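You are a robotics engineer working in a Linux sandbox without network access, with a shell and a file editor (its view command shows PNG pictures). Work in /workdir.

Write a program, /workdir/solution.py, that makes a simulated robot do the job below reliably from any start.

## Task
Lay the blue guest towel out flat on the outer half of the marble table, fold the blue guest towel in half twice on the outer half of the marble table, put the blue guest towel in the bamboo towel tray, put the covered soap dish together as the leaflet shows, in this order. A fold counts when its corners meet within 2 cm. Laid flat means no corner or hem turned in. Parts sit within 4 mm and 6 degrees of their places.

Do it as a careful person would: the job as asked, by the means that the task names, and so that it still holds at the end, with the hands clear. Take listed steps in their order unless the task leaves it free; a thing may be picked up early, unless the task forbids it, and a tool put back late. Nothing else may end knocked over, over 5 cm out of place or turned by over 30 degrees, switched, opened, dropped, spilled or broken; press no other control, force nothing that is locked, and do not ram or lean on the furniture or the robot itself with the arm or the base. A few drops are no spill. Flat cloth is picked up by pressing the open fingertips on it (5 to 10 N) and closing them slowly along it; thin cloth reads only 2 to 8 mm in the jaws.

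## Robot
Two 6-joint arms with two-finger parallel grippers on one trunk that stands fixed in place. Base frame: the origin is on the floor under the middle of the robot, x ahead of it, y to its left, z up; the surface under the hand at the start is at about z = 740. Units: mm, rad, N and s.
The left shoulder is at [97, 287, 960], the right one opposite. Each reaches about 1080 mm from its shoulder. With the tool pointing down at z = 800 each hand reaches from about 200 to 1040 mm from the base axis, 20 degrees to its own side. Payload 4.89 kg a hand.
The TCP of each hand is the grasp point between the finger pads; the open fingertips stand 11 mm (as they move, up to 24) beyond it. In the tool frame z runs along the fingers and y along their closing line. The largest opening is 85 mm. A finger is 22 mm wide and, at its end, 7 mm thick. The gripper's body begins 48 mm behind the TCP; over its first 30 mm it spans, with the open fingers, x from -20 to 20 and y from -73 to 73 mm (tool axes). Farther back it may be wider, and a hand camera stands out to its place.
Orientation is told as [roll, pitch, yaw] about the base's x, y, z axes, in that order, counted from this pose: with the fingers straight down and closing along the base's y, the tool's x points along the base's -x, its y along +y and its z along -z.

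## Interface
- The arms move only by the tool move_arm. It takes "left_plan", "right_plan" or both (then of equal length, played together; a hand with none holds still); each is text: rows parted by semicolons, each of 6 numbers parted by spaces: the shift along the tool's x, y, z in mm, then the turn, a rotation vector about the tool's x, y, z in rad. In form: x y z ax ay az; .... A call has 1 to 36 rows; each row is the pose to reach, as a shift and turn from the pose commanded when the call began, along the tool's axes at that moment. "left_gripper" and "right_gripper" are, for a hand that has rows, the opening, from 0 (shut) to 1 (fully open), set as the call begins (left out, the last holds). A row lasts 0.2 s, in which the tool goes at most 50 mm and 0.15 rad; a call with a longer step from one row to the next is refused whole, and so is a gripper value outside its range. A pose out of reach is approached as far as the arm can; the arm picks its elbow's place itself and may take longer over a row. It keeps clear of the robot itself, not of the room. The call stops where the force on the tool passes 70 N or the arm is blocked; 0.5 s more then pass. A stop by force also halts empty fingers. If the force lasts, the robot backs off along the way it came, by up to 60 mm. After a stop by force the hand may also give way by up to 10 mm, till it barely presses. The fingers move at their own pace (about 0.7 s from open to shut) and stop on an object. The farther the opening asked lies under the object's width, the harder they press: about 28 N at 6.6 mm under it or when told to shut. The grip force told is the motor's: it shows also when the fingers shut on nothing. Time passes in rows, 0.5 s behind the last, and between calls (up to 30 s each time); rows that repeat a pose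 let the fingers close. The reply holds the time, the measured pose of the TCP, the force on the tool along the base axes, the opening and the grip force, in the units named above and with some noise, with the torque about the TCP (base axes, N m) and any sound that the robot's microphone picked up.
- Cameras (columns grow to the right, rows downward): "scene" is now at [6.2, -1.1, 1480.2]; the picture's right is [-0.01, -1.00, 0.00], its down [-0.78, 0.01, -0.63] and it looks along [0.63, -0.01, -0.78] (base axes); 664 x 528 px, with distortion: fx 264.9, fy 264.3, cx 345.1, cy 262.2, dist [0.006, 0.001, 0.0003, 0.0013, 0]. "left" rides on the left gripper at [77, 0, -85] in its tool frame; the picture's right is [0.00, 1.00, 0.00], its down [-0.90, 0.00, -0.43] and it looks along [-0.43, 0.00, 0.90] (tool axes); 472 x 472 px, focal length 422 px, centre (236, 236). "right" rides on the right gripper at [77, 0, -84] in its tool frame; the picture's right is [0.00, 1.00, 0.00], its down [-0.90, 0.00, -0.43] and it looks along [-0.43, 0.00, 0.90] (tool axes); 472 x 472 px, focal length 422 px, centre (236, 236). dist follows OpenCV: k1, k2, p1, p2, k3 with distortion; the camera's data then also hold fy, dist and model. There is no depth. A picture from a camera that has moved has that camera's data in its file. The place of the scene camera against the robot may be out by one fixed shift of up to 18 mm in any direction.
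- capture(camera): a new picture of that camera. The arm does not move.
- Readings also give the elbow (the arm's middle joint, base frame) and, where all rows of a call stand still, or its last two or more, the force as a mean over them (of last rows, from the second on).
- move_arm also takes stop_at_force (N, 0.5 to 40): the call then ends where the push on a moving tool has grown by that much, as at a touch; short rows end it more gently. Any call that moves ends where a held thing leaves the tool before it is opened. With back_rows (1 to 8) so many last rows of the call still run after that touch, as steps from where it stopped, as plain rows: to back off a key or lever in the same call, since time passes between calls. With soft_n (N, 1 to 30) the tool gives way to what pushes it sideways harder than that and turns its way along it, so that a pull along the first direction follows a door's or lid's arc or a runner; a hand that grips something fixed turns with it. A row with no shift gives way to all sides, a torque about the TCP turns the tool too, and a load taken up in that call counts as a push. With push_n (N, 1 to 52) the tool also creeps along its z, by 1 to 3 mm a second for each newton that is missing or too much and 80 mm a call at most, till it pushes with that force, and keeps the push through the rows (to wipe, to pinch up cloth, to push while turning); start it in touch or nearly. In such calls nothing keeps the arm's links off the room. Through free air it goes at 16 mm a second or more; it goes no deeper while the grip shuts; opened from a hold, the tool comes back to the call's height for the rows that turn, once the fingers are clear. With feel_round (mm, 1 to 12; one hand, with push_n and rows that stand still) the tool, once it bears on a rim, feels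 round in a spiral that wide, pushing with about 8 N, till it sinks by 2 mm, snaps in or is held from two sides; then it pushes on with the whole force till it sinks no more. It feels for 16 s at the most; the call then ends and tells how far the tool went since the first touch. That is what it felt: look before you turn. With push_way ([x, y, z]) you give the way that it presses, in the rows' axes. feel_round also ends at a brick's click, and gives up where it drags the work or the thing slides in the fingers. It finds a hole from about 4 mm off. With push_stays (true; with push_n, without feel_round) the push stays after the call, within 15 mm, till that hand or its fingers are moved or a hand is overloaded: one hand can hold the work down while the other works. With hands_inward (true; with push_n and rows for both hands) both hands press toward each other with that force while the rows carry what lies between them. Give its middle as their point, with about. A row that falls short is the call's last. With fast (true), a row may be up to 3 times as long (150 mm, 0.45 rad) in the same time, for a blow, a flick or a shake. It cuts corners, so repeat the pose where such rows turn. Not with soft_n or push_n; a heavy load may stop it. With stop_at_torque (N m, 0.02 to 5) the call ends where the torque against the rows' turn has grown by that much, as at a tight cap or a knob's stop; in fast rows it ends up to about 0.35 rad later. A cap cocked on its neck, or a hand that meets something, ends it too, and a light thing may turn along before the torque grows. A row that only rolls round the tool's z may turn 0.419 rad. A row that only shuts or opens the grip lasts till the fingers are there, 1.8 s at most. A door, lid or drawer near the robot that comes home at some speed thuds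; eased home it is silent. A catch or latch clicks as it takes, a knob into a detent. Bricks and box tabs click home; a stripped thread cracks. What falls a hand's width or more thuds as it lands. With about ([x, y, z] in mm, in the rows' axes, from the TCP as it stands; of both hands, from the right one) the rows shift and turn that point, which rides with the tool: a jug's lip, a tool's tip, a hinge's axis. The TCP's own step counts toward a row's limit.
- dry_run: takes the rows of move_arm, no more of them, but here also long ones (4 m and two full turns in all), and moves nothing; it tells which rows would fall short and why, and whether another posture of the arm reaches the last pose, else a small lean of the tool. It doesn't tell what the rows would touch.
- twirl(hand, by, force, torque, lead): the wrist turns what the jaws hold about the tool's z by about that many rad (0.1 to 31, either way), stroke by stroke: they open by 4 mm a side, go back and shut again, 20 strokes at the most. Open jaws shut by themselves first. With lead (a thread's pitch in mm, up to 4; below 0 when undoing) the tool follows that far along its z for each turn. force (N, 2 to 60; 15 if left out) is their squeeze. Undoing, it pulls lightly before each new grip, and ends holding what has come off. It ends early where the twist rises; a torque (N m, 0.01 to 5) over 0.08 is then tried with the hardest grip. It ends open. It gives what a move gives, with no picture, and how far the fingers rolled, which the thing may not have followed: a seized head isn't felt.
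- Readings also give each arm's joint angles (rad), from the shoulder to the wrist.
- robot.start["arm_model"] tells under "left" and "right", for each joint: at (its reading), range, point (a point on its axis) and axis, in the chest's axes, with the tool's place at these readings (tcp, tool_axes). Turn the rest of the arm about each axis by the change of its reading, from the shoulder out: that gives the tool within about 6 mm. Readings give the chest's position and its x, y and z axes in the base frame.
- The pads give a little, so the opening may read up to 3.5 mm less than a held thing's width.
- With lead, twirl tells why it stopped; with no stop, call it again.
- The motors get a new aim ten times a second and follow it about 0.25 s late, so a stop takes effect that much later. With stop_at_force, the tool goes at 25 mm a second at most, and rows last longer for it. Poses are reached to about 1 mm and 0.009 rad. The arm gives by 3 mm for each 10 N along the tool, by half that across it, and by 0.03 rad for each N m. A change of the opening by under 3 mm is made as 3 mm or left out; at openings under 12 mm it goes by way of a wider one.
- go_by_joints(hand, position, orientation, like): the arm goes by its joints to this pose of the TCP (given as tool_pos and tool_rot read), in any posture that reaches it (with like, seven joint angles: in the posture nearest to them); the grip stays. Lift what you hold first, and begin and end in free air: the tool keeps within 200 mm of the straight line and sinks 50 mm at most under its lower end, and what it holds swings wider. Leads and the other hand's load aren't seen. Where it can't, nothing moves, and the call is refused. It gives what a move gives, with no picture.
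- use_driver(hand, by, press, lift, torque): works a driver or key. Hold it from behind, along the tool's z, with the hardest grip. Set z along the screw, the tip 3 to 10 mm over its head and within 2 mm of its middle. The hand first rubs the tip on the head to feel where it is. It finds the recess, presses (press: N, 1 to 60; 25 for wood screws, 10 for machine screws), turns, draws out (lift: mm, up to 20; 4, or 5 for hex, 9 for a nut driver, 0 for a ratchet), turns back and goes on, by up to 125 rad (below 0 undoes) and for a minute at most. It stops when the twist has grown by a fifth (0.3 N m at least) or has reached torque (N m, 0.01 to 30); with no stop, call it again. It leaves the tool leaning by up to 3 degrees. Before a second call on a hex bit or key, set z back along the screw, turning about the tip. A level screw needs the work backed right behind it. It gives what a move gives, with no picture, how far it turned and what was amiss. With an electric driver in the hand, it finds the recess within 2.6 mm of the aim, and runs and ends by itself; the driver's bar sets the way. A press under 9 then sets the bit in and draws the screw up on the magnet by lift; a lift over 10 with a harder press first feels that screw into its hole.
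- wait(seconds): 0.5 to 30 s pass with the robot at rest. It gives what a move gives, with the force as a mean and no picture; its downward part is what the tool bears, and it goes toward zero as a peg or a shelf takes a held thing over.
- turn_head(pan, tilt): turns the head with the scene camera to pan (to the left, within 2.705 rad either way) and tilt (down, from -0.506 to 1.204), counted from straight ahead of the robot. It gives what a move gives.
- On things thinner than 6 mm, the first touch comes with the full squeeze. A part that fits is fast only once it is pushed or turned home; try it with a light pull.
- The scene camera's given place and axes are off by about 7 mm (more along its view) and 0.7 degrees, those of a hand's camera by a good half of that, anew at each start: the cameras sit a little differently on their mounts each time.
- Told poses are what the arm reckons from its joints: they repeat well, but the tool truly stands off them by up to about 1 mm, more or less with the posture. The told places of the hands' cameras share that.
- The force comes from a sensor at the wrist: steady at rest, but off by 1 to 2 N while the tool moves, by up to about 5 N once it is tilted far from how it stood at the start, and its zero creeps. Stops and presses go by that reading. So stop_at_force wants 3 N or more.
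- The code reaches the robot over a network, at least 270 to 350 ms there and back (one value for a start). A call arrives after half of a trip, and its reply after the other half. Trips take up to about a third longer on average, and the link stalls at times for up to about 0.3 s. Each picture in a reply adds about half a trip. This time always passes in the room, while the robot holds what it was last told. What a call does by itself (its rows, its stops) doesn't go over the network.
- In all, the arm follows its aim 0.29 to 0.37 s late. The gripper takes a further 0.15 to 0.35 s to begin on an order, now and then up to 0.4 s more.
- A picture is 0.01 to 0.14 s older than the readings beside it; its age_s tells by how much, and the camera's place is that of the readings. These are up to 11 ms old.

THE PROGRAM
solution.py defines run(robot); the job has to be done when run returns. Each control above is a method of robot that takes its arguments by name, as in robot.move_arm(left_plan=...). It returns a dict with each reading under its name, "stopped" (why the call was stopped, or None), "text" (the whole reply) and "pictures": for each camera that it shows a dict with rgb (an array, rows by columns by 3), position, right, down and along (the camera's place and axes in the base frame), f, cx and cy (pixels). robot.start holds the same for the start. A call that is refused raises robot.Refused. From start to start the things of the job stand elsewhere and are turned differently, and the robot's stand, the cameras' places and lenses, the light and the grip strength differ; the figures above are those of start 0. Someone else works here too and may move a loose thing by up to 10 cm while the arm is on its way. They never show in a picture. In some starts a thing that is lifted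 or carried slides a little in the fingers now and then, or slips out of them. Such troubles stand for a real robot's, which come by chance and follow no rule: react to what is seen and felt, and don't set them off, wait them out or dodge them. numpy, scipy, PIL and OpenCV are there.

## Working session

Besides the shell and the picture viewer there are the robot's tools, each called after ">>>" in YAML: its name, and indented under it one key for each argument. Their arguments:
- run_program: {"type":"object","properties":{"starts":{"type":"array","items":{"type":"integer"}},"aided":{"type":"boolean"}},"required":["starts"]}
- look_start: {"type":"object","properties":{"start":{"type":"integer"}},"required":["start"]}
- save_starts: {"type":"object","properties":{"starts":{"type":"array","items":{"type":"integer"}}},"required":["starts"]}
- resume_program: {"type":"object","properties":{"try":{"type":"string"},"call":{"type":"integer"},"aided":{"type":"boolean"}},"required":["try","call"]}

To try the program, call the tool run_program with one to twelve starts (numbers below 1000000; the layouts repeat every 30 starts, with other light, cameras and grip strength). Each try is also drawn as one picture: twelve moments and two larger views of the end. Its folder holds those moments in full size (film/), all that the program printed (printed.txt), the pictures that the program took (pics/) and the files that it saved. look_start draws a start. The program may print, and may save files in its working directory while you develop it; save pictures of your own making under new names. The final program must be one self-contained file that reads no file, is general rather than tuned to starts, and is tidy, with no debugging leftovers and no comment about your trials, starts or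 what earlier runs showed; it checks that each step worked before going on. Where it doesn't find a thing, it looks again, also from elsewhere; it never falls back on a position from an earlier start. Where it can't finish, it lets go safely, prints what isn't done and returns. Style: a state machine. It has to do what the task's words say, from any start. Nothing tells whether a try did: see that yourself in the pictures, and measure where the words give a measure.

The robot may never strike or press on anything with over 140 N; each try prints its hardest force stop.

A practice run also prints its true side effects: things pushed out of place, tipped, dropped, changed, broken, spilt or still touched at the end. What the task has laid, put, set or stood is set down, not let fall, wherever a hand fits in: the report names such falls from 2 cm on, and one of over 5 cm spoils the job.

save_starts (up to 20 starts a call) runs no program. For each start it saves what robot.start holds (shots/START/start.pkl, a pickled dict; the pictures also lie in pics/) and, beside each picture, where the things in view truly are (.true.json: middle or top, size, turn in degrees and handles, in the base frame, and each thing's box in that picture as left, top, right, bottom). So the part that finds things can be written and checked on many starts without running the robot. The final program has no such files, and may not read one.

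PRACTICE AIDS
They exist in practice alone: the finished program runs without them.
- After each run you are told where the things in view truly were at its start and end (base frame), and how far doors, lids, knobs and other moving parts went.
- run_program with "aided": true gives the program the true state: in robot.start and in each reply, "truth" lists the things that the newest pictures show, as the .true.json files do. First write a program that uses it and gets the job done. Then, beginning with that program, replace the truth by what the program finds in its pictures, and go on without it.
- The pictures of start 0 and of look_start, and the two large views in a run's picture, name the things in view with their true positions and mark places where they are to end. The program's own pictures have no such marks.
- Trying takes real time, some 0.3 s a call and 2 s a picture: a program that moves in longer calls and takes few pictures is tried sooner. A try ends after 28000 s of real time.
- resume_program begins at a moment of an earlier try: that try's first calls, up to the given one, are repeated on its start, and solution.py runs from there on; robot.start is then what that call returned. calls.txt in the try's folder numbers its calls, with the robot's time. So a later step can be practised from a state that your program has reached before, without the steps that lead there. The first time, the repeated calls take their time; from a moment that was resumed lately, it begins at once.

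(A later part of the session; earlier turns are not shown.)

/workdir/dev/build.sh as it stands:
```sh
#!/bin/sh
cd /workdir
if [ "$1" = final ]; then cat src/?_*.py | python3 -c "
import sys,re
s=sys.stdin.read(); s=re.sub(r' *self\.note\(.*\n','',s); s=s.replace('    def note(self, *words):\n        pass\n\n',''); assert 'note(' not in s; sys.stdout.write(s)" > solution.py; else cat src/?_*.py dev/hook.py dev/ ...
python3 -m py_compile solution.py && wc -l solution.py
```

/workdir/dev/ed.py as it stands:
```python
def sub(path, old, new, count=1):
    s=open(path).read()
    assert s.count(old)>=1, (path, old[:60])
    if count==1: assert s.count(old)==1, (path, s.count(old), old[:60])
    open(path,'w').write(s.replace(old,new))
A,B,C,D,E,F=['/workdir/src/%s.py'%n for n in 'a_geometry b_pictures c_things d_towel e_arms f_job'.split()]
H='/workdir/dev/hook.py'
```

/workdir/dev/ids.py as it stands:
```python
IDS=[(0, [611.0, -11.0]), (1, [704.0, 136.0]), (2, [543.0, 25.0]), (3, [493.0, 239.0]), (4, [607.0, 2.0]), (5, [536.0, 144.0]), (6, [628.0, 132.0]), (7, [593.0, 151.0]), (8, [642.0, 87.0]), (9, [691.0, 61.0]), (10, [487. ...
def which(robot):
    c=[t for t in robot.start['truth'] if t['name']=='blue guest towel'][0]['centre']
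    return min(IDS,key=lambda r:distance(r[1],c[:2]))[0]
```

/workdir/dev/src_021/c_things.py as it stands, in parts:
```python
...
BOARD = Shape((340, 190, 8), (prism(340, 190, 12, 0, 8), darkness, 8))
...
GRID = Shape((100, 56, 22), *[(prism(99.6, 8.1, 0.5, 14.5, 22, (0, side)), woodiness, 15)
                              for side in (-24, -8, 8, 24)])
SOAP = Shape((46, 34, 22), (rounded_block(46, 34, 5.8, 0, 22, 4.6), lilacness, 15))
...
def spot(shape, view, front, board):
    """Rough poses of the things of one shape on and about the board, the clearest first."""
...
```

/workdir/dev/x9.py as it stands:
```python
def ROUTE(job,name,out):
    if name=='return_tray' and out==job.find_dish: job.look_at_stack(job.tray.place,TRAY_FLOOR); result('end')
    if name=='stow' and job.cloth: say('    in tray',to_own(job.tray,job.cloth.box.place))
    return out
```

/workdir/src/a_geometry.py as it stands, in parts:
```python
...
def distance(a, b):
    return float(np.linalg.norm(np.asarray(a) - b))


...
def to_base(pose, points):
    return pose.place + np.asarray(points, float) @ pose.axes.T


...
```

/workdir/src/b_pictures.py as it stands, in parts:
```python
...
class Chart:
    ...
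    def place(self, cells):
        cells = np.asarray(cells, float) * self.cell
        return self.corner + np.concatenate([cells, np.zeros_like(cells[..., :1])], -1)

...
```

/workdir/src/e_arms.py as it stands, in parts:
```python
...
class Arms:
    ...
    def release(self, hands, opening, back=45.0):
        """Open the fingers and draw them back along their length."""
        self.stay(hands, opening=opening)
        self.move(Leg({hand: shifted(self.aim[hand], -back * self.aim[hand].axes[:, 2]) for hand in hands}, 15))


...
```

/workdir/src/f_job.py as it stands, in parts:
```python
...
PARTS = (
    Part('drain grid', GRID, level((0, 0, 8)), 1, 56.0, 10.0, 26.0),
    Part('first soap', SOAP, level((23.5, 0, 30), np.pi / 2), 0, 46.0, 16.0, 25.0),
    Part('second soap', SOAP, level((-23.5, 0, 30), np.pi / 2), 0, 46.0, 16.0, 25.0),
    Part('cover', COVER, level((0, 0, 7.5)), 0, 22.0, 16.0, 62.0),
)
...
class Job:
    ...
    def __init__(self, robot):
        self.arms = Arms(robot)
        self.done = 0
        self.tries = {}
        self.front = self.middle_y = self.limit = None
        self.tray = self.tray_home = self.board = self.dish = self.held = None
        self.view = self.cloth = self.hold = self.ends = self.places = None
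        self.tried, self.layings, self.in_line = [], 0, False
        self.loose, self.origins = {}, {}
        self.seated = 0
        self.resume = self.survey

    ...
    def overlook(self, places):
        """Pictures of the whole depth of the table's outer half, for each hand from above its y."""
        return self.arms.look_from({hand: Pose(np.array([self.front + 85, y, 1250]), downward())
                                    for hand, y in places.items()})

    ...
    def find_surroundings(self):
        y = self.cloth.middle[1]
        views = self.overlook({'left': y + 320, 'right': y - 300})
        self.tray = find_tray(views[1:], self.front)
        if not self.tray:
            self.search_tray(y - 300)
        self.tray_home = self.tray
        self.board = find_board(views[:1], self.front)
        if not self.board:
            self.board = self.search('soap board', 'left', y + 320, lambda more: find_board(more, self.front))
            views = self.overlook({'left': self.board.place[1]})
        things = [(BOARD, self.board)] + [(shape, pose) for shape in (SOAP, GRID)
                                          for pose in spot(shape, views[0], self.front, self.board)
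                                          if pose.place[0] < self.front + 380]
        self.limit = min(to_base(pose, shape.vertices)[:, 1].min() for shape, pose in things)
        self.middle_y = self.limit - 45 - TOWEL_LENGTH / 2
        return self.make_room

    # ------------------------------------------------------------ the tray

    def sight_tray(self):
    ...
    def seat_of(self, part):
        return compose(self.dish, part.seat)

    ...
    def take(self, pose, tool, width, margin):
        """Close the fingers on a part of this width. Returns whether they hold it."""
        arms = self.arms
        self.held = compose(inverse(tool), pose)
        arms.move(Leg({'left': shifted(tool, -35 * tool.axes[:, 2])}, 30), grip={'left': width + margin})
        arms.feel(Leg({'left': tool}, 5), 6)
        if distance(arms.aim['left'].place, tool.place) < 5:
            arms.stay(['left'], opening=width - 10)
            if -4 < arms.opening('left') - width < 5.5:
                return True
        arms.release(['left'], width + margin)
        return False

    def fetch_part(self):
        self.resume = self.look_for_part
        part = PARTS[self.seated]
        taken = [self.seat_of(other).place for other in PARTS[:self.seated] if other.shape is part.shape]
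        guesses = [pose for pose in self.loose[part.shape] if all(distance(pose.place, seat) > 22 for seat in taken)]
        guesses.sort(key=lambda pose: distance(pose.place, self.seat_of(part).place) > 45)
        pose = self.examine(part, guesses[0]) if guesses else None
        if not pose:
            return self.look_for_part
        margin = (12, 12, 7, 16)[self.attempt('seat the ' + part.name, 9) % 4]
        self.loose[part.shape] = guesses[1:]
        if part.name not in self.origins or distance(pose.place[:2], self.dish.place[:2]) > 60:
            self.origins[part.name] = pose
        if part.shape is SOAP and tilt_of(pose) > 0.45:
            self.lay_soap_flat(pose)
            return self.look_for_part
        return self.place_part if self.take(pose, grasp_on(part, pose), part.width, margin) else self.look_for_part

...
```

```bash
cd /workdir; cat src/c_things.py src/d_towel.py
```

```text
# ---------------------------------------------------------------- rigid things

BOARD_TOP = TABLE_Z + 8
TRAY_FLOOR = TABLE_Z + 6

STANDING = (10, 10, 0.1, 0.001, 0.001, 0.1)
LYING = (10, 10, 5, 0.15, 0.15, 0.2)

TRAY = Shape((300, 220, 26), (prism(300, 220, 15, 0, 26), woodiness, 15))
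BOARD = Shape((340, 190, 8), (prism(340, 190, 12, 0, 8), darkness, 8))
DISH = Shape((130, 86, 20), (np.vstack([prism(130.2, 86, 14, 0, 5.7), prism(111, 67, 7, 6, 19.5)]), brightness, 8))
GRID = Shape((100, 56, 22), *[(prism(99.6, 8.1, 0.5, 14.5, 22, (0, side)), woodiness, 15)
                              for side in (-24, -8, 8, 24)])
SOAP = Shape((46, 34, 22), (rounded_block(46, 34, 5.8, 0, 22, 4.6), lilacness, 15))
KNOB = Shape((22, 22, 78), (rounded_block(22, 22, 11, 68, 78, 2), blueness, 25))
COVER = Shape((123, 79, 78), KNOB.pieces[0], (rounded_block(122.7, 79.6, 13.4, 0, 53.5, 4.8), brightness, -5))


def find_front_edge(views):
    """x of the table's front edge, where the picture turns from dark floor to bright marble."""
    middle = np.mean([view.tool.place for view in views], 0)
    chart = Chart(views, middle, (900, 900), TABLE_Z)
    light = np.log(brightness(chart.rgb) + 20)
    rise = np.where(chart.seen[4:] & chart.seen[:-4], np.clip(light[4:] - light[:-4], -0.8, 0.8), 0)
    score = cv2.GaussianBlur(rise.sum(1) * chart.cell, (1, 5), 0).ravel()
    if score.max() < 120:
        return None
    return float(chart.points[np.argmax(score > 0.6 * score.max()) + 4, 0, 0])


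def sight_front_edge(view, front, y_from, y_to):
    """x of the table's front edge along a stretch of it, from a close picture taken over the table."""
    points = np.linspace((front, y_from, TABLE_Z), (front, y_to, TABLE_Z), 30)
    pixels = view.project(points)
    outward = unit(view.project(points[0] - AHEAD) - pixels[0])
    offsets, strength = view.find_edges(brightness, pixels, np.tile(outward, (len(pixels), 1)), 10)
    edge = view.locate(pixels + np.outer(offsets, outward), TABLE_Z)[view.sees(pixels) & (strength > 15), 0]
    return float(np.median(edge)) if len(edge) > 10 else front


def table_chart(views, front, middle_y, width, z, cell=2.0):
    """Chart of the table's outer half, leaving out the floor that shows before its edge."""
    chart = Chart(views, (front + 200, middle_y), (460, width), z, cell)
    camera = views[0].camera.place
    hidden_by_edge = camera[0] + (front - camera[0]) * (camera[2] - z) / (camera[2] - TABLE_Z)
    chart.seen &= chart.points[..., 0] > hidden_by_edge + 3
    return chart


def find_tray(views, front):
    chart = table_chart(views, front, views[0].tool.place[1], 1100, TABLE_Z + 22, 4.0)
    for guess in chart.rectangles(woodiness, TRAY.size, 40, 2, np.radians(np.arange(50, 131, 4))):
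        start = Pose(at(guess.place, TABLE_Z), guess.axes)
        pose, share = TRAY.fit(views, start, STANDING, (15, 8, 4, 2))
        if share > 0.6:
            return pose
    return None


def find_board(views, front):
    chart = table_chart(views, front, views[0].tool.place[1], 900, BOARD_TOP, 3.0)
    for guess in chart.rectangles(darkness, BOARD.size, 20, 3, np.radians(np.arange(-20, 21, 2.5))):
        start = Pose(at(guess.place, TABLE_Z), guess.axes)
        pose, share = BOARD.fit(views, start, STANDING, (8, 4, 2))
        if share > 0.35:
            return pose
    return None


def best_fit(fits):
    return max(fits, key=lambda fit: fit[1])


def fit_any_yaw(shape, views, start):
    trials = [Pose(start.place, turn(yaw * UP) @ start.axes) for yaw in np.radians(np.arange(0, 180, 10))]
    return best_fit(shape.fit(views, trial, LYING, (7, 4, 2)) for trial in trials)


def fit_any_way_up(shape, views, middle):
    trials = [Pose(middle - axes @ (shape.size * UP / 2), axes) for axes in Rotation.random(90, 0).as_matrix()]
    pose, share = best_fit(shape.fit(views, trial, (15, 15, 15, 0.4, 0.4, 0.4), (14, 8, 4, 2)) for trial in trials)
    return (pose if pose.axes[2, 2] > 0 else compose(pose, Pose(shape.size * UP, turn(np.pi * AHEAD)))), share


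def spot(shape, view, front, board):
    """Rough poses of the things of one shape on and about the board, the clearest first."""
    mark, channel, height, contrast, count = {
        DISH: (DISH, brightness, 5, 15, 3), GRID: (GRID, woodiness, 16, 40, 1),
        SOAP: (SOAP, lilacness, 14, 25, 2), COVER: (KNOB, blueness, 72, 40, 1)}[shape]
    chart = table_chart([view], front, board.place[1], 640, BOARD_TOP + height)
    fits = []
    for guess in chart.rectangles(channel, mark.size, contrast, 4):
        start = Pose(at(guess.place, BOARD_TOP), guess.axes)
        pose, share = mark.fit([view], start, (10, 10, 2, 0.03, 0.03, 0.2))
        if share > 0.5:
            fits.append(fit_any_yaw(shape, [view], pose) if shape is COVER else (pose, share))
    found = [pose for pose, share in sorted(fits, key=lambda fit: -fit[1]) if share > 0.4]
    if shape is SOAP:
        for pose in found:
            chart.seen &= (abs(to_own(pose, chart.points)[..., :2]) > SOAP.size[:2] / 2 + 4).any(-1)
        patches = chart.blobs(lilacness(chart.rgb) > 16, 250, 5000, speck=8)
        found += [shifted(chart.box(patch)[0], -height * UP) for patch in patches]
    return found[:count]


# ---------------------------------------------------------------- the towel

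TOWEL_LENGTH, TOWEL_WIDTH = 448.0, 298.0
LAYER = 6.5

End = namedtuple('End', 'middle width')
Tip = namedtuple('Tip', 'place inward clutter')


class Cloth:
    """The towel's outline in a chart."""

    def __init__(self, chart, mask):
        self.chart = chart
        contour = max(cv2.findContours(mask.astype(np.uint8), cv2.RETR_EXTERNAL, cv2.CHAIN_APPROX_NONE)[0], key=len)
        self.mask = cv2.drawContours(np.zeros(mask.shape, np.uint8), [contour], -1, 1, cv2.FILLED) > 0
        cells = contour[:, 0, ::-1]
        in_view = cv2.erode(chart.seen.astype(np.uint8), np.ones((7, 7)), borderValue=0)[tuple(cells.T)] > 0
        self.whole = bool(in_view.all())
        self.outline = chart.place(cells[in_view])
        self.middle = chart.points[self.mask].mean(0)
        self.area = self.mask.sum() * chart.cell ** 2
        self.depth = cv2.distanceTransform(self.mask.astype(np.uint8), cv2.DIST_L2, 5) * chart.cell
        self.box, self.length, self.width = chart.box(self.mask)

    def around(self, point, radius):
        """Share of the disc round a point that the cloth covers, and the way to that cloth's middle."""
        offsets = np.mgrid[-radius:radius:25j, -radius:radius:25j, 0:1].reshape(3, -1).T
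        offsets = offsets[np.linalg.norm(offsets, axis=1) <= radius]
        covered = self.chart.read(self.mask, point + offsets)
        return covered.mean(), unit(covered @ offsets)

    def tips(self):
        """The points that stick out of the outline; a free, smooth corner has little clutter."""
        hull = cv2.convexHull(self.outline[:, :2].astype(np.float32), returnPoints=False)[:, 0]
        sharpness = [(self.around(point, 22)[0] + self.around(point, 45)[0], k) for k, point in
                     enumerate(self.outline[hull])]
        tips = []
        for score, k in sorted(sharpness):
            point = self.outline[hull[k]]
            if score < 0.8 and all(distance(point, tip.place) > 60 for tip in tips):
                crowding = np.mean([self.around(point, radius)[0] for radius in (45, 90)])
                tips.append(Tip(point, self.around(point, 45)[1], crowding + self.wrinkles(point)))
        return tips

    def ends_near(self, tip):
        """Whether the cloth still reaches up to a tip that was seen before, and no farther."""
        within, beyond = self.chart.read(self.mask, tip.place + np.outer((24, -26), tip.inward))
        return within > 0.5 > beyond

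    def wrinkles(self, point):
        """How uneven the cloth's shading is near a point."""
        inner = cv2.erode(self.mask.astype(np.uint8), np.ones((7, 7))) > 0
        inner &= np.linalg.norm(self.chart.points - point, axis=-1) < 65
        slope = np.hypot(*np.gradient(shading(self.chart.rgb), self.chart.cell))
        return float(min(4 * slope[inner].mean(), 0.12)) if inner.any() else 0.12

    def hem_between(self, one, other):
        """Whether the outline runs straight between two points, for the length of one of the towel's edges."""
        line, aside = np.linspace(one, other, 16)[1:-1], 14 * unit(np.cross(other - one, UP))
        contrast = self.chart.read(self.mask, line + aside) - self.chart.read(self.mask, line - aside)
        length = distance(one[:2], other[:2])
        return abs(contrast.mean()) > 0.75 and min(abs(length + 10 - edge) for edge in (TOWEL_LENGTH, TOWEL_WIDTH)) < 28

    def lengthwise(self):
        """The direction of the long side, pointing to the left."""
        return self.box.axes[:, 0] * np.sign(self.box.axes[1, 0] or 1)

    def end(self, outward):
        """The middle of the edge that faces outward and the cloth's width near it, or None if not in view."""
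        across = np.cross(UP, outward)
        ahead, aside = self.outline @ outward, self.outline @ across
        depth = ahead.max() - ahead
        flanks = aside[(depth > 30) & (depth < 90)]
        if len(flanks) < 20 or np.ptp(flanks) < 80:
            return None
        split = (flanks.min() + flanks.max()) / 2
        low, high = np.median(flanks[flanks < split]), np.median(flanks[flanks > split])
        edge = ahead[(depth < 60) & (abs(aside - (low + high) / 2) < 0.35 * (high - low))]
        if len(edge) < 20:
            return None
        return End(at(edge.mean() * outward + (low + high) / 2 * across, TABLE_Z), float(high - low))

    def corner(self, first, second, near):
        """Where the two straight edges next to a corner meet, and how much of its tip is missing.

        first and second are roughly the edges' outward normals; near is roughly the corner.
        """
        nearby = self.outline[np.linalg.norm((self.outline - near)[:, :2], axis=1) < 110]
        if len(nearby) < 20:
            return None, np.inf
        tip = nearby[np.argmax(nearby @ (first + second))]
        lines = []
        for normal, along in ((first, second), (second, first)):
            back, inset = (tip - nearby) @ along, (tip - nearby) @ normal
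            edge = (back > 12) & (back < 70) & (inset < back)
            if edge.sum() < 8:
                return None, np.inf
            lines.append(np.polyfit(back[edge], inset[edge], 1))
        (slope_a, inset_a), (slope_b, inset_b) = lines
        insets = np.linalg.solve([[1, -slope_a], [-slope_b, 1]], [inset_a, inset_b])
        point = tip - insets[0] * first - insets[1] * second
        return point, distance(point, tip) + 30 * abs(slope_a + slope_b)

    def corners(self):
        """The four corners in turn, the first two on one short side, and the worst flaw among them."""
        along, across = self.box.axes[:, 0], self.box.axes[:, 1]
        found = [self.corner(a * along, b * across, to_base(self.box, (a * self.length / 2, b * self.width / 2, 0)))
                 for a, b in ((1, 1), (1, -1), (-1, -1), (-1, 1))]
        return [point for point, _ in found], max(flaw for _, flaw in found)

    def lies_flat(self):
        corners, flaw = self.corners()
        if not self.whole or flaw > 20:
            return False
        sides = np.linalg.norm(corners - np.roll(corners, -1, 0), axis=1)
        return bool((sides > np.tile([TOWEL_WIDTH - 20, TOWEL_LENGTH - 28], 2)).all()
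                    and self.area > 0.9 * TOWEL_LENGTH * TOWEL_WIDTH)

    def lies_folded(self):
        return 0.85 * self.length * self.width < self.area < 0.65 * TOWEL_LENGTH * TOWEL_WIDTH

    def shows_inner_hem(self):
        """Whether a hem lies well inside the outline. It shows as a thin dark line in a fine chart."""
        light = np.log(self.chart.rgb[..., 1:].mean(-1) + 10)
        thin = np.clip(cv2.GaussianBlur(light, (0, 0), 1.5) - cv2.GaussianBlur(light, (0, 0), 0.6), -0.03, 0.03)
        for angle in np.radians(np.arange(0, 180, 7.5)):
            x, y = int(round(15 * np.cos(angle))), int(round(15 * np.sin(angle)))
            line = cv2.line(np.zeros((31, 31), np.float32), (15 - x, 15 - y), (15 + x, 15 + y), 1)
            if cv2.filter2D(thin * (self.depth > 20), -1, line / line.sum()).max() > 0.021:
                return True
        return False


def find_cloth(views, middle, z, size=(560, 760), cell=1.5):
    chart = Chart(views, middle, size, z, cell)
    blue = blueness(chart.rgb)
    patches = chart.blobs(blue > 45, 4000, speck=3)
    if not patches:
        return None
    return Cloth(chart, chart.blobs(blue > 0.45 * np.median(blue[patches[0]]), 4000, speck=3)[0])


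def find_tips(views, middle):
    """Tips of the towel's outline; those that two cameras show are placed where their rays meet."""
    sightings = []
    for view in views:
        cloth = find_cloth([view], middle, TABLE_Z + LAYER)
        sightings += [(tip, view) for tip in (cloth.tips() if cloth else [])]
    tips = []
    for tip, view in sorted(sightings, key=lambda entry: distance(entry[0].place, entry[1].camera.place)):
        if any(distance(tip.place[:2], known.place[:2]) < 55 for known in tips):
            continue
        ray = view.camera.place - tip.place
        for twin, other in sightings:
            if other is not view and distance(twin.place, tip.place) < 55:
                rays = np.c_[ray, twin.place - other.camera.place]
                shares = np.linalg.lstsq(rays, twin.place - tip.place, rcond=None)[0]
                if distance(rays @ shares, twin.place - tip.place) < 10:
                    rise = np.clip(shares[0] * ray[2], 0, 40)
                    tip = Tip(tip.place + ray * rise / ray[2], tip.inward, (tip.clutter + twin.clutter) / 2)
                break
        tips.append(tip)
    return sorted(tips, key=lambda tip: tip.clutter)


class Layers:
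    """The open corner of the folded towel in close pictures, explained as four slabs, the lowest first.

    A slab is given by x, y, z of its tip and the slants of its two hems, in axes that run inward from the corner.
    """
    USUAL = np.array([(2, 12, 3, 0, 0), (2, 0, 9, 0, 0), (2, 1, 14.8, 0, 0), (2, 14, 23, 0, 0)])
    THICKNESS = 4.8

    def __init__(self, views, corner):
        grid = 2 * np.moveaxis(np.mgrid[-31:32, -31:32], 0, -1)
        windows = [(view, view.project(to_base(corner, (8, 12, 12))) + grid) for view in views]
        self.foot, over = (np.array([to_own(corner, view.locate(pixels, corner.place[2] + z))
                                     for view, pixels in windows], np.float32) for z in (0, 1))
        self.slope = over - self.foot
        weight = np.array([view.sees(pixels) for view, pixels in windows]) * np.exp(-(grid ** 2).sum(-1) / 3500)
        blue = np.array([view.sample(blueness, pixels) > 45 for view, pixels in windows])
        light = np.array([view.sample(shading, pixels) for view, pixels in windows])
        steps = np.array([abs(np.roll(light, -1, axis) - light) for axis in (1, 2)])
        edges = np.minimum(1.4 * steps * np.hypot(*steps) / ((steps ** 2).sum(0) + 0.12 ** 2), 1)
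        self.costs = weight * np.array([0.25 - 0.5 * blue, *(0.35 - edges)])

    def faces(self, index, slabs):
        """For each of some trial slabs, its pixels numbered by the face that they show."""
        x, y, z, slant_x, slant_y = slabs.T.astype(np.float32)[..., None, None, None]
        faces = 0
        for face, height in ((1, z - self.THICKNESS / 2), (2, z + self.THICKNESS / 2)):
            u, v = (self.foot[..., axis] + self.slope[..., axis] * height - tip for axis, tip in enumerate((x, y)))
            faces = np.maximum(faces, ((u > slant_x * v) & (v > slant_y * u)) * np.uint8(2 * index + face))
        return faces

    def misfit(self, faces):
        """Slabs are to cover what is blue, and their faces are to part where the picture has edges."""
        covered, down, across = self.costs
        terms = ((faces > 0, covered), (faces[:, :, 1:] != faces[:, :, :-1], down[:, :-1]),
                 (faces[..., 1:] != faces[..., :-1], across[..., :-1]))
        return sum(np.tensordot(where.astype(np.float32), cost.astype(np.float32), 3) for where, cost in terms)

    def oddness(self, stacks):
        off = stacks - self.USUAL
        terms = (np.diff(off[..., :2], axis=1) / ((4, 5), (9, 9), (8, 5)), off[..., 2] / (0.5, 1, 1.5, 2.5),
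                 off[..., 3:] / 0.1)
        return sum(6 * np.log1p(term ** 2 / 2).reshape(len(off), -1).sum(1) for term in terms)

    def improved(self, slabs, steps, scatter):
        """The slabs after moving one at a time to the best of many trial places, and their cost."""
        for step in steps:
            for index in (3, 2, 1, 0):
                trials = np.tile(slabs, (400, 1, 1))
                trials[1:, index] += scatter.normal(0, (step, step, 0.8, 0.06, 0.06), (399, 5))
                rest = np.max([self.faces(other, slabs[[other]]) for other in range(4) if other != index], 0)
                costs = self.misfit(np.maximum(self.faces(index, trials[:, index]), rest)) + self.oddness(trials)
                slabs = trials[costs.argmin()]
        return slabs, costs.min()

    def tips(self):
        scatter = np.random.default_rng(0)
        slabs, _ = min((self.improved(self.USUAL, (10, 10, 5, 2.5), scatter) for _ in range(3)), key=lambda fit: fit[1])
        return self.improved(slabs, (6, 3, 2, 1.2), scatter)[0][:, :2]

    def spread(self):
        tips = self.tips()
        return float(np.linalg.norm(tips[:, None] - tips, axis=-1).max())
```

```bash
cd /workdir; cat > /tmp/e.py <<'EOF'
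import sys
sys.path.insert(0,'/workdir/dev')
from ed import *
sub(F, """            views = self.overlook({'left': self.board.place[1]})
        things = [(BOARD, self.board)] + [(shape, pose) for shape in (SOAP, GRID)
                                          for pose in spot(shape, views[0], self.front, self.board)
                                          if pose.place[0] < self.front + 380]
        self.limit = min(to_base(pose, shape.vertices)[:, 1].min() for shape, pose in things)
""", """            views = self.overlook({'left': self.board.place[1]})
        things = [(BOARD, self.board)]
        for shift in (None, -70, 50):
            view = self.overlook({'left': self.board.place[1] + shift})[0] if shift else views[0]
            parts = [(shape, pose) for shape in (SOAP, GRID) for pose in spot(shape, view, self.front, self.board)]
            things += [(shape, pose) for shape, pose in parts if pose.place[0] < self.front + 380]
            if len(parts) == sum(part.shape in (SOAP, GRID) for part in PARTS):
                break
        self.limit = min(to_base(pose, shape.vertices)[:, 1].min() for shape, pose in things)
""")
sub(F, """        self.loose, self.origins = {}, {}
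""", """        self.loose, self.origins, self.missed = {}, {}, []
""")
sub(F, """        guesses.sort(key=lambda pose: distance(pose.place, self.seat_of(part).place) > 45)
""", """        guesses.sort(key=lambda pose: (distance(pose.place, self.seat_of(part).place) > 45,
                                       sum(distance(pose.place, place) < 25 for place in self.missed)))
""")
sub(F, """        arms.release(['left'], width + margin)
        return False
""", """        self.missed.append(pose.place)
        arms.release(['left'], width + margin)
        return False
""")
EOF
python3 /tmp/e.py; sh dev/build.sh dev/x9.py; cd dev; (timeout 550 python3 mock2.py 0 > /tmp/m0.txt 2>&1 & timeout 550 python3 mock2.py 1 > /tmp/m1.txt 2>&1 & timeout 550 python3 mock2.py 5 > /tmp/m5.txt 2>&1 & wait); tail -n 8 /tmp/m0.txt /tmp/m1.txt /tmp/m5.txt | cut -c1-200
```

```text
2019 solution.py
==> /tmp/m0.txt <==
sim time 316.4999999999999

==> /tmp/m1.txt <==
sim time 319.29999999999984

==> /tmp/m5.txt <==
sim time 316.0999999999999
```

```bash
cd /workdir; cat src/a_geometry.py src/b_pictures.py
```

```text
"""Lay out, fold and stow the guest towel, then put the covered soap dish together.

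The job runs as a state machine (class Job). Every state looks first, acts, and
leaves it to a fresh look to decide what comes next. All seeing is done with the
two hand cameras, whose mounts are calibrated on the outline of the open fingers.
Lengths are in mm, angles in rad, forces in N, places in the base frame.
"""
from collections import namedtuple

import cv2
import numpy as np
from scipy.ndimage import map_coordinates
from scipy.spatial.transform import Rotation

HANDS = ('left', 'right')
AHEAD, LEFT, UP = np.eye(3)
TABLE_Z = 740.0

Pose = namedtuple('Pose', 'place axes')


class Trouble(Exception):
    """The job cannot be carried on."""


# ---------------------------------------------------------------- geometry

def unit(vector):
    vector = np.asarray(vector, float)
    return vector / max(np.linalg.norm(vector), 1e-9)


def distance(a, b):
    return float(np.linalg.norm(np.asarray(a) - b))


def at(point, z):
    """The point moved to the height z."""
    return np.array([point[0], point[1], z], float)


def wrap(angle, period=2 * np.pi):
    return (angle + period / 2) % period - period / 2


def turn(vector):
    return Rotation.from_rotvec(vector).as_matrix()


def turn_between(a, b):
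    """Rotation vector, in the axes a, that leads from a to b."""
    return Rotation.from_matrix(a.T @ b).as_rotvec()


def heading(vector):
    return float(np.arctan2(vector[1], vector[0]))


def tilt_of(pose):
    return float(np.arccos(np.clip(pose.axes[2, 2], -1, 1)))


def level(point, yaw=0.0):
    """Pose of a thing that stands upright."""
    return Pose(np.asarray(point, float), turn(yaw * UP))


def shifted(pose, shift):
    return Pose(pose.place + shift, pose.axes)


def to_base(pose, points):
    return pose.place + np.asarray(points, float) @ pose.axes.T


def to_own(pose, points):
    return (np.asarray(points, float) - pose.place) @ pose.axes


def righted(pose, height):
    """The thing stood upright about the point of its axis at this height."""
    return level(to_base(pose, height * UP) - height * UP, heading(pose.axes[:, 0]))


def compose(outer, inner):
    return Pose(to_base(outer, inner.place), outer.axes @ inner.axes)


def inverse(pose):
    return Pose(-pose.place @ pose.axes, pose.axes.T)


def overlap(first, second, margin):
    """Whether two convex bodies, seen from above, come closer than about the margin."""
    angles = np.linspace(0, 2 * np.pi, 24, endpoint=False)
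    ways = np.array([np.cos(angles), np.sin(angles)])
    return bool(((first[:, :2] @ ways).min(0) - (second[:, :2] @ ways).max(0)).max() < margin)


def downward(yaw=0.0, pitch=0.0, roll=0.0):
    """Axes of a tool that points down, turned as the robot tells orientations."""
    return Rotation.from_euler('xyz', [roll, pitch, yaw]).as_matrix() @ np.diag([-1.0, 1.0, -1.0])


def fingertip(opening):
    """How far the fingertips stand beyond the TCP."""
    return float(np.interp(opening, [0, 30, 50, 60, 70, 85], [24, 23.5, 21, 19, 16, 11]))


def prism(length, width, radius, bottom, top, shift=(0, 0)):
    """Vertices of an upright prism with rounded corners."""
    angles = np.radians(np.arange(7.5, 360, 15))
    ring = np.c_[np.cos(angles), np.sin(angles)]
    ring = np.sign(ring) * [length / 2 - radius, width / 2 - radius] + radius * ring + shift
    return np.vstack([np.c_[ring, np.full(len(ring), z)] for z in (bottom, top)])


def rounded_block(length, width, radius, bottom, top, bevel):
    """Vertices of a prism whose upper and lower edges are rounded as well."""
    layers = []
    for angle in (0, np.pi / 6, np.pi / 3, np.pi / 2):
        inset, rise = bevel * (1 - np.cos(angle)), bevel * (1 - np.sin(angle))
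        layers.append(prism(length - 2 * inset, width - 2 * inset, max(radius - inset, 0.1),
                            bottom + rise, top - rise))
    return np.vstack(layers)


# ---------------------------------------------------------------- pictures

CAMERA = Pose(np.array([77.0, 0.0, -84.8]),
              turn(np.radians(-25.5) * LEFT) @ np.array([[0.0, -1, 0], [1, 0, 0], [0, 0, 1]]))
EXACT_MOUNT = Pose(np.zeros(3), np.eye(3))

Calibration = namedtuple('Calibration', 'mount gains share')
UNCALIBRATED = Calibration(EXACT_MOUNT, np.ones(3), 0.0)


def brightness(rgb):
    return rgb.mean(-1)


def darkness(rgb):
    return -rgb.mean(-1)


def shading(rgb):
    return np.log(brightness(rgb) + 10)


def blueness(rgb):
    red, green, blue = np.moveaxis(rgb, -1, 0)
    return 200 * (0.5 * (green + blue) - red) / (brightness(rgb) + 40)


def lilacness(rgb):
    red, green, blue = np.moveaxis(rgb, -1, 0)
    return 200 * np.maximum(np.minimum(0.5 * (red + blue), 1.25 * red) - green, 0) / (brightness(rgb) + 40)


def woodiness(rgb):
    red, _, blue = np.moveaxis(rgb, -1, 0)
    return 200 * np.maximum(red - blue, 0) / (brightness(rgb) + 40)


def balanced(rgb, gains):
    """The picture with its colour cast taken out. A channel that glare has cut off is filled in from the others."""
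    cut_off = np.clip((rgb - 246) / 7, 0, 1)
    rgb = (rgb * gains).astype(np.float32)
    rgb[..., 1] += cut_off[..., 1] * (rgb.max(-1) - rgb[..., 1])
    return rgb + cut_off * np.maximum(rgb[..., 1:2] - rgb, 0)


class View:
    """A hand camera's picture, with its colours and the camera's place corrected."""

    def __init__(self, picture, calibration=UNCALIBRATED, opening=85.0):
        axes = np.array([picture[key] for key in ('right', 'down', 'along')], float).T
        told = Pose(np.array(picture['position'], float), Rotation.from_matrix(axes).as_matrix())
        self.tool = compose(told, inverse(CAMERA))
        self.camera = compose(told, calibration.mount)
        self.focal = picture['f']
        self.centre = np.array([picture['cx'], picture['cy']]) - 0.5
        self.rgb = cv2.GaussianBlur(balanced(picture['rgb'].astype(np.float32), calibration.gains), (0, 0), 0.7)
        self.channels = {}
        self.free = np.zeros(self.rgb.shape[:2], np.uint8)
        self.free[2:-2, 2:-2] = 1
        for side in (-1, 1):
            self.hide(self.tool, prism(25, 10, 1, -48, fingertip(opening) + 1.5, (0, side * (opening / 2 + 3.2))))
            self.hide(self.tool, prism(26, 30, 1, -48, fingertip(opening) - 10, (0, side * (opening / 2 + 18))))

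    def hide(self, pose, vertices):
        """Mark the pixels that a convex body covers as not to be used."""
        pixels = np.rint(self.project(to_base(pose, vertices))).astype(np.int32)
        cv2.fillConvexPoly(self.free, cv2.convexHull(pixels), 0)

    def project(self, points):
        own = to_own(self.camera, points)
        return self.centre + self.focal * own[..., :2] / np.maximum(own[..., 2:], 1.0)

    def locate(self, pixels, z):
        """Where the rays through the pixels meet the height z."""
        pixels = (np.asarray(pixels, float) - self.centre) / self.focal
        rays = np.concatenate([pixels, np.ones_like(pixels[..., :1])], -1) @ self.camera.axes.T
        return self.camera.place + rays * (z - self.camera.place[2]) / rays[..., 2:]

    def sees(self, pixels):
        return map_coordinates(self.free, np.moveaxis(pixels[..., ::-1], -1, 0), order=0) > 0

    def sample(self, channel, pixels):
        if channel not in self.channels:
            self.channels[channel] = channel(self.rgb)
        return map_coordinates(self.channels[channel], np.moveaxis(pixels[..., ::-1], -1, 0),
                               order=1, mode='nearest')

    def find_edges(self, channel, pixels, normals, reach, either_way=False):
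        """Offsets along the normals to where the channel drops most, and the size of that drop."""
        steps = np.arange(-reach - 1.5, reach + 1.6, 0.5)
        profile = self.sample(channel, pixels[:, None] + normals[:, None] * steps[:, None])
        drop, steps = profile[:, :-4] - profile[:, 4:], steps[2:-2]
        if either_way:
            drop = abs(drop)
        best = 1 + (drop * np.exp(-0.5 * (steps / reach) ** 2))[:, 1:-1].argmax(1)
        before, peak, after = (drop[np.arange(len(drop)), best + k] for k in (-1, 0, 1))
        shift = np.clip((before - after) / np.minimum(2 * (before - 2 * peak + after), -1e-6), -1, 1)
        return steps[best] + 0.5 * shift, peak


class Chart:
    """The pictures of a level plane, put together as seen from straight above."""

    def __init__(self, views, middle, size, z, cell=2.0):
        self.cell = cell
        self.corner = at(np.asarray(middle[:2]) - np.asarray(size) / 2, z)
        counts = (np.asarray(size) / cell).astype(int) + 1
        self.points = self.place(np.moveaxis(np.indices(counts), 0, -1))
        self.rgb = np.zeros(self.points.shape, np.float32)
        nearest = np.full(counts, np.inf)
        for view in views:
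            pixels = view.project(self.points).astype(np.float32)
            away = np.linalg.norm(self.points - view.camera.place, axis=-1)
            use = (cv2.remap(view.free, pixels, None, cv2.INTER_NEAREST) > 0) & (away < nearest)
            self.rgb[use] = cv2.remap(view.rgb, pixels, None, cv2.INTER_LINEAR)[use]
            nearest[use] = away[use]
        self.seen = np.isfinite(nearest)

    def place(self, cells):
        cells = np.asarray(cells, float) * self.cell
        return self.corner + np.concatenate([cells, np.zeros_like(cells[..., :1])], -1)

    def read(self, layer, points):
        cells = (np.asarray(points)[..., :2] - self.corner[:2]) / self.cell
        return map_coordinates(layer.astype(np.float32), np.moveaxis(cells, -1, 0), order=1)

    def blobs(self, mask, least, most=np.inf, bridge=0.0, speck=4.0):
        """Masks of the connected patches with an area in the given range, largest first."""
        mask = (mask & self.seen).astype(np.uint8)
        for operation, span in ((cv2.MORPH_OPEN, speck), (cv2.MORPH_CLOSE, bridge)):
            width = 2 * int(span / self.cell / 2) + 1
            mask = cv2.morphologyEx(mask, operation, cv2.getStructuringElement(cv2.MORPH_ELLIPSE, (width, width)))
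        _, labels, stats, _ = cv2.connectedComponentsWithStats(mask)
        areas = stats[:, cv2.CC_STAT_AREA] * self.cell ** 2
        return [labels == k for k in np.argsort(-areas) if k and least <= areas[k] <= most]

    def rectangles(self, channel, size, contrast, count=1, yaws=np.radians(np.arange(0, 180, 7.5))):
        """Poses of the rectangles of this size whose four sides stand out best in a channel."""
        inner = cv2.erode(self.seen.astype(np.uint8), np.ones((5, 5)))
        slopes = [slope * inner for slope in np.gradient(cv2.GaussianBlur(channel(self.rgb), (0, 0), 1.0))]
        slopes = [cv2.GaussianBlur(slope / (np.hypot(*slopes) + contrast / 4), (0, 0), 0.8) for slope in slopes]
        rows, columns = self.seen.shape
        border = int(max(size[:2]) / self.cell)
        slopes = np.pad(np.array(slopes, np.float32), ((0, 0), (border, border), (border, border)))
        best, best_yaw = np.zeros((rows, columns), np.float32), np.zeros((rows, columns))
        for yaw in yaws:
            axes, sides = turn(yaw * UP)[:2, :2].T, []
            for axis in (0, 1):
                outward = np.tensordot(axes[axis].astype(np.float32), slopes, 1)
                line = np.outer(np.linspace(-0.38, 0.38, 10), axes[1 - axis] * size[1 - axis])
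                for sign in (-1, 1):
                    cells = border + np.rint((line + sign * axes[axis] * size[axis] / 2) / self.cell).astype(int)
                    sides.append(-sign / len(line) * sum(outward[i:i + rows, j:j + columns] for i, j in cells))
            score = 0.6 * np.mean(sides, 0) + 0.4 * np.min(sides, 0)
            best_yaw[score > best] = yaw
            best = np.maximum(best, score)
        found = []
        while len(found) < count and best.max() > 0.15:
            cell = np.unravel_index(best.argmax(), best.shape)
            found.append(level(self.points[cell], best_yaw[cell]))
            best[np.linalg.norm(self.points - self.points[cell], axis=-1) < 0.8 * size[1]] = 0
        return found

    def box(self, mask):
        """Pose, length and width of the smallest rectangle round a patch."""
        middle, sides, angle = cv2.minAreaRect(self.points[mask][:, :2].astype(np.float32))
        yaw = np.radians(angle + (90 if sides[1] > sides[0] else 0))
        return level(at(middle, self.corner[2]), yaw), max(sides), min(sides)


def settle(pose, start, slack, pivot, terms, scale):
    """Robust least squares step that brings a body's points onto edges found in pictures.

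    Each term holds a function from the pose to pixels, the edge pixels, their normals and
    weights. slack is how far the pose is expected to lie from start, along and about its own axes.
    """
    def moved(step):
        axes = pose.axes @ turn(step[3:])
        return Pose(to_base(pose, pivot + step[:3]) - axes @ pivot, axes)

    def misses(trial):
        return np.concatenate([((draw(trial) - edges) * normals).sum(1) for draw, edges, normals, _ in terms])

    weights = np.concatenate([term[3] for term in terms])
    stiffness = 1 / np.square(slack)
    now = misses(pose)
    slopes = np.array([(misses(moved(step)) - now) / step.sum() for step in np.diag([0.1] * 3 + [0.001] * 3)]).T
    drift = np.r_[to_own(start, to_base(pose, pivot)) - pivot, turn_between(start.axes, pose.axes)]
    step = np.zeros(6)
    for _ in range(6):
        trusted = slopes.T * weights / (1 + ((now + slopes @ step) / scale) ** 2)
        step = -np.linalg.solve(trusted @ slopes + np.diag(stiffness), trusted @ now + stiffness * drift)
    return moved(step), abs(now + slopes @ step)


def finger_outline():
    """Points on the outline of the open fingers and a point inside for each, in the camera's axes."""
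    points, ahead, inside = [], [], []
    for side in (-1, 1):
        for start, end, count in (((10.2, 44.1, 8.85), (10.2, 47.4, 8.85), 8),
                                  ((4, 42.6, 11.36), (-5, 42.6, 11.36), 12),
                                  ((-11, 42.6, 3), (-11, 42.6, -18), 24),
                                  ((11, 48.95, 4), (11, 48.95, 1), 5)):
            line = np.linspace(start, end, count) * [1, side, 1]
            points.append(line)
            ahead.append(line + unit(line[-1] - line[0]))
            inside.append(np.tile([0, 46 * side, -5], (count, 1)))
    return [to_own(CAMERA, np.vstack(group)) for group in (points, ahead, inside)]


def calibrate(picture):
    """A hand camera's mount error and white balance, both taken from its open grey fingers."""
    view = View(picture)
    points, ahead, inside = finger_outline()

    def draw(mount, own=points):
        own = to_own(mount, own)
        return view.centre + view.focal * own[..., :2] / own[..., 2:]

    pixels = draw(EXACT_MOUNT)
    normals = (draw(EXACT_MOUNT, ahead) - pixels)[:, ::-1] * [1, -1]
    normals *= np.sign(((pixels - draw(EXACT_MOUNT, inside)) * normals).sum(1))[:, None]
    normals /= np.linalg.norm(normals, axis=1)[:, None]

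    shifts = np.mgrid[-7:7.1:0.5, -7:7.1:0.5, -14:14.1:1.0].reshape(3, -1).T
    trials = draw(EXACT_MOUNT, points[::3] - shifts[:, None])
    within, without = (view.sample(brightness, trials + side * 2 * normals[::3]) for side in (-1, 1))
    score = np.clip(np.log((without + 20) / (within + 20)), -0.5, 0.8).sum(1)
    mount = Pose(shifts[score.argmax()], np.eye(3))
    for reach in (4, 3, 2):
        pixels = draw(mount)
        offsets, strength = view.find_edges(darkness, pixels, normals, reach)
        usable = (strength > 10) & (pixels < len(view.rgb) - 3).all(1) & (pixels > 2).all(1)
        term = (draw, pixels + normals * offsets[:, None], normals, 4.0 * usable)
        mount, miss = settle(mount, EXACT_MOUNT, [2.1, 2.1, 4.5, 0.005, 0.005, 0.005], np.zeros(3), [term], reach / 4)
    pads = to_own(CAMERA, [(x, y, z) for x in range(-6, 7) for y in (-42.6, 42.6) for z in range(-15, 4)])
    columns, rows = np.clip(np.rint(draw(mount, pads)).astype(int), 0, len(view.rgb) - 1).T
    grey = np.median(view.rgb[rows, columns], 0) + 1
    return Calibration(mount, grey.max() / grey, float(np.mean(usable & (miss < 0.4))))


class Shape:
    """A rigid thing, as convex pieces that each stand out in one colour channel."""

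    def __init__(self, size, *pieces):
        self.size = np.array(size, float)
        self.pieces = pieces
        self.vertices = np.vstack([piece[0] for piece in pieces])
        self.block = prism(*size[:2], 4, 0, size[2])

    def middle(self, pose):
        return to_base(pose, self.size * UP / 2)

    def outline(self, view, pose, spacing=3.0):
        """For each piece: points of its outline in the thing's axes, their pixels and outward normals."""
        for vertices, channel, contrast in self.pieces:
            pixels = view.project(to_base(pose, vertices))
            ring = cv2.convexHull(pixels.astype(np.float32), returnPoints=False)[:, 0]
            ring = np.r_[ring, ring[0]]
            sides = np.diff(pixels[ring], axis=0)
            lengths = np.linalg.norm(sides, axis=1) + 1e-9
            run = np.r_[0, np.cumsum(lengths)]
            stations = np.linspace(0, run[-1], int(np.clip(run[-1] / spacing, 12, 200)), endpoint=False)
            side = np.searchsorted(run, stations, 'right') - 1
            points = np.array([np.interp(stations, run, column) for column in vertices[ring].T]).T
            normals = sides[side, ::-1] * [1, -1] / lengths[side, None]
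            yield points, view.project(to_base(pose, points)), normals, channel, contrast

    def fit(self, views, start, slack, reaches=(6, 4, 2, 1.5)):
        """The pose near start that fits the pictures best, and the share of the outline found there.

        The outline is sought within each of the reaches (mm) in turn.
        """
        pose = start
        for reach in reaches:
            terms, sharp, owners, visible = [], [], [], []
            for index, view in enumerate(views):
                zoom = view.focal / distance(view.camera.place, pose.place)
                for points, pixels, normals, channel, contrast in self.outline(view, pose):
                    offsets, strength = view.find_edges(channel, pixels, normals, max(reach * zoom, 2.0), contrast < 0)
                    edges = pixels + normals * offsets[:, None]
                    seen = view.sees(edges + 2 * normals) & view.sees(edges - 2 * normals)
                    weights = seen * np.clip(strength / abs(contrast) - 0.5, 0, 1)
                    terms.append((lambda trial, view=view, points=points: view.project(to_base(trial, points)),
                                  edges, normals, weights))
                    sharp.append(weights > 0.3)
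                    visible.append(seen)
                    owners.append(np.full(len(points), index))
            pose, miss = settle(pose, start, slack, self.size * UP / 2, terms, max(reach * zoom / 3, 0.8))
        found = np.concatenate(sharp) & (miss < 1.5)
        owners, visible = np.concatenate(owners), np.concatenate(visible)
        shares = [found[owners == k].sum() / max(visible[owners == k].sum(), 0.4 * np.sum(owners == k))
                  for k in range(len(views))]
        return pose, float(min(shares))
```

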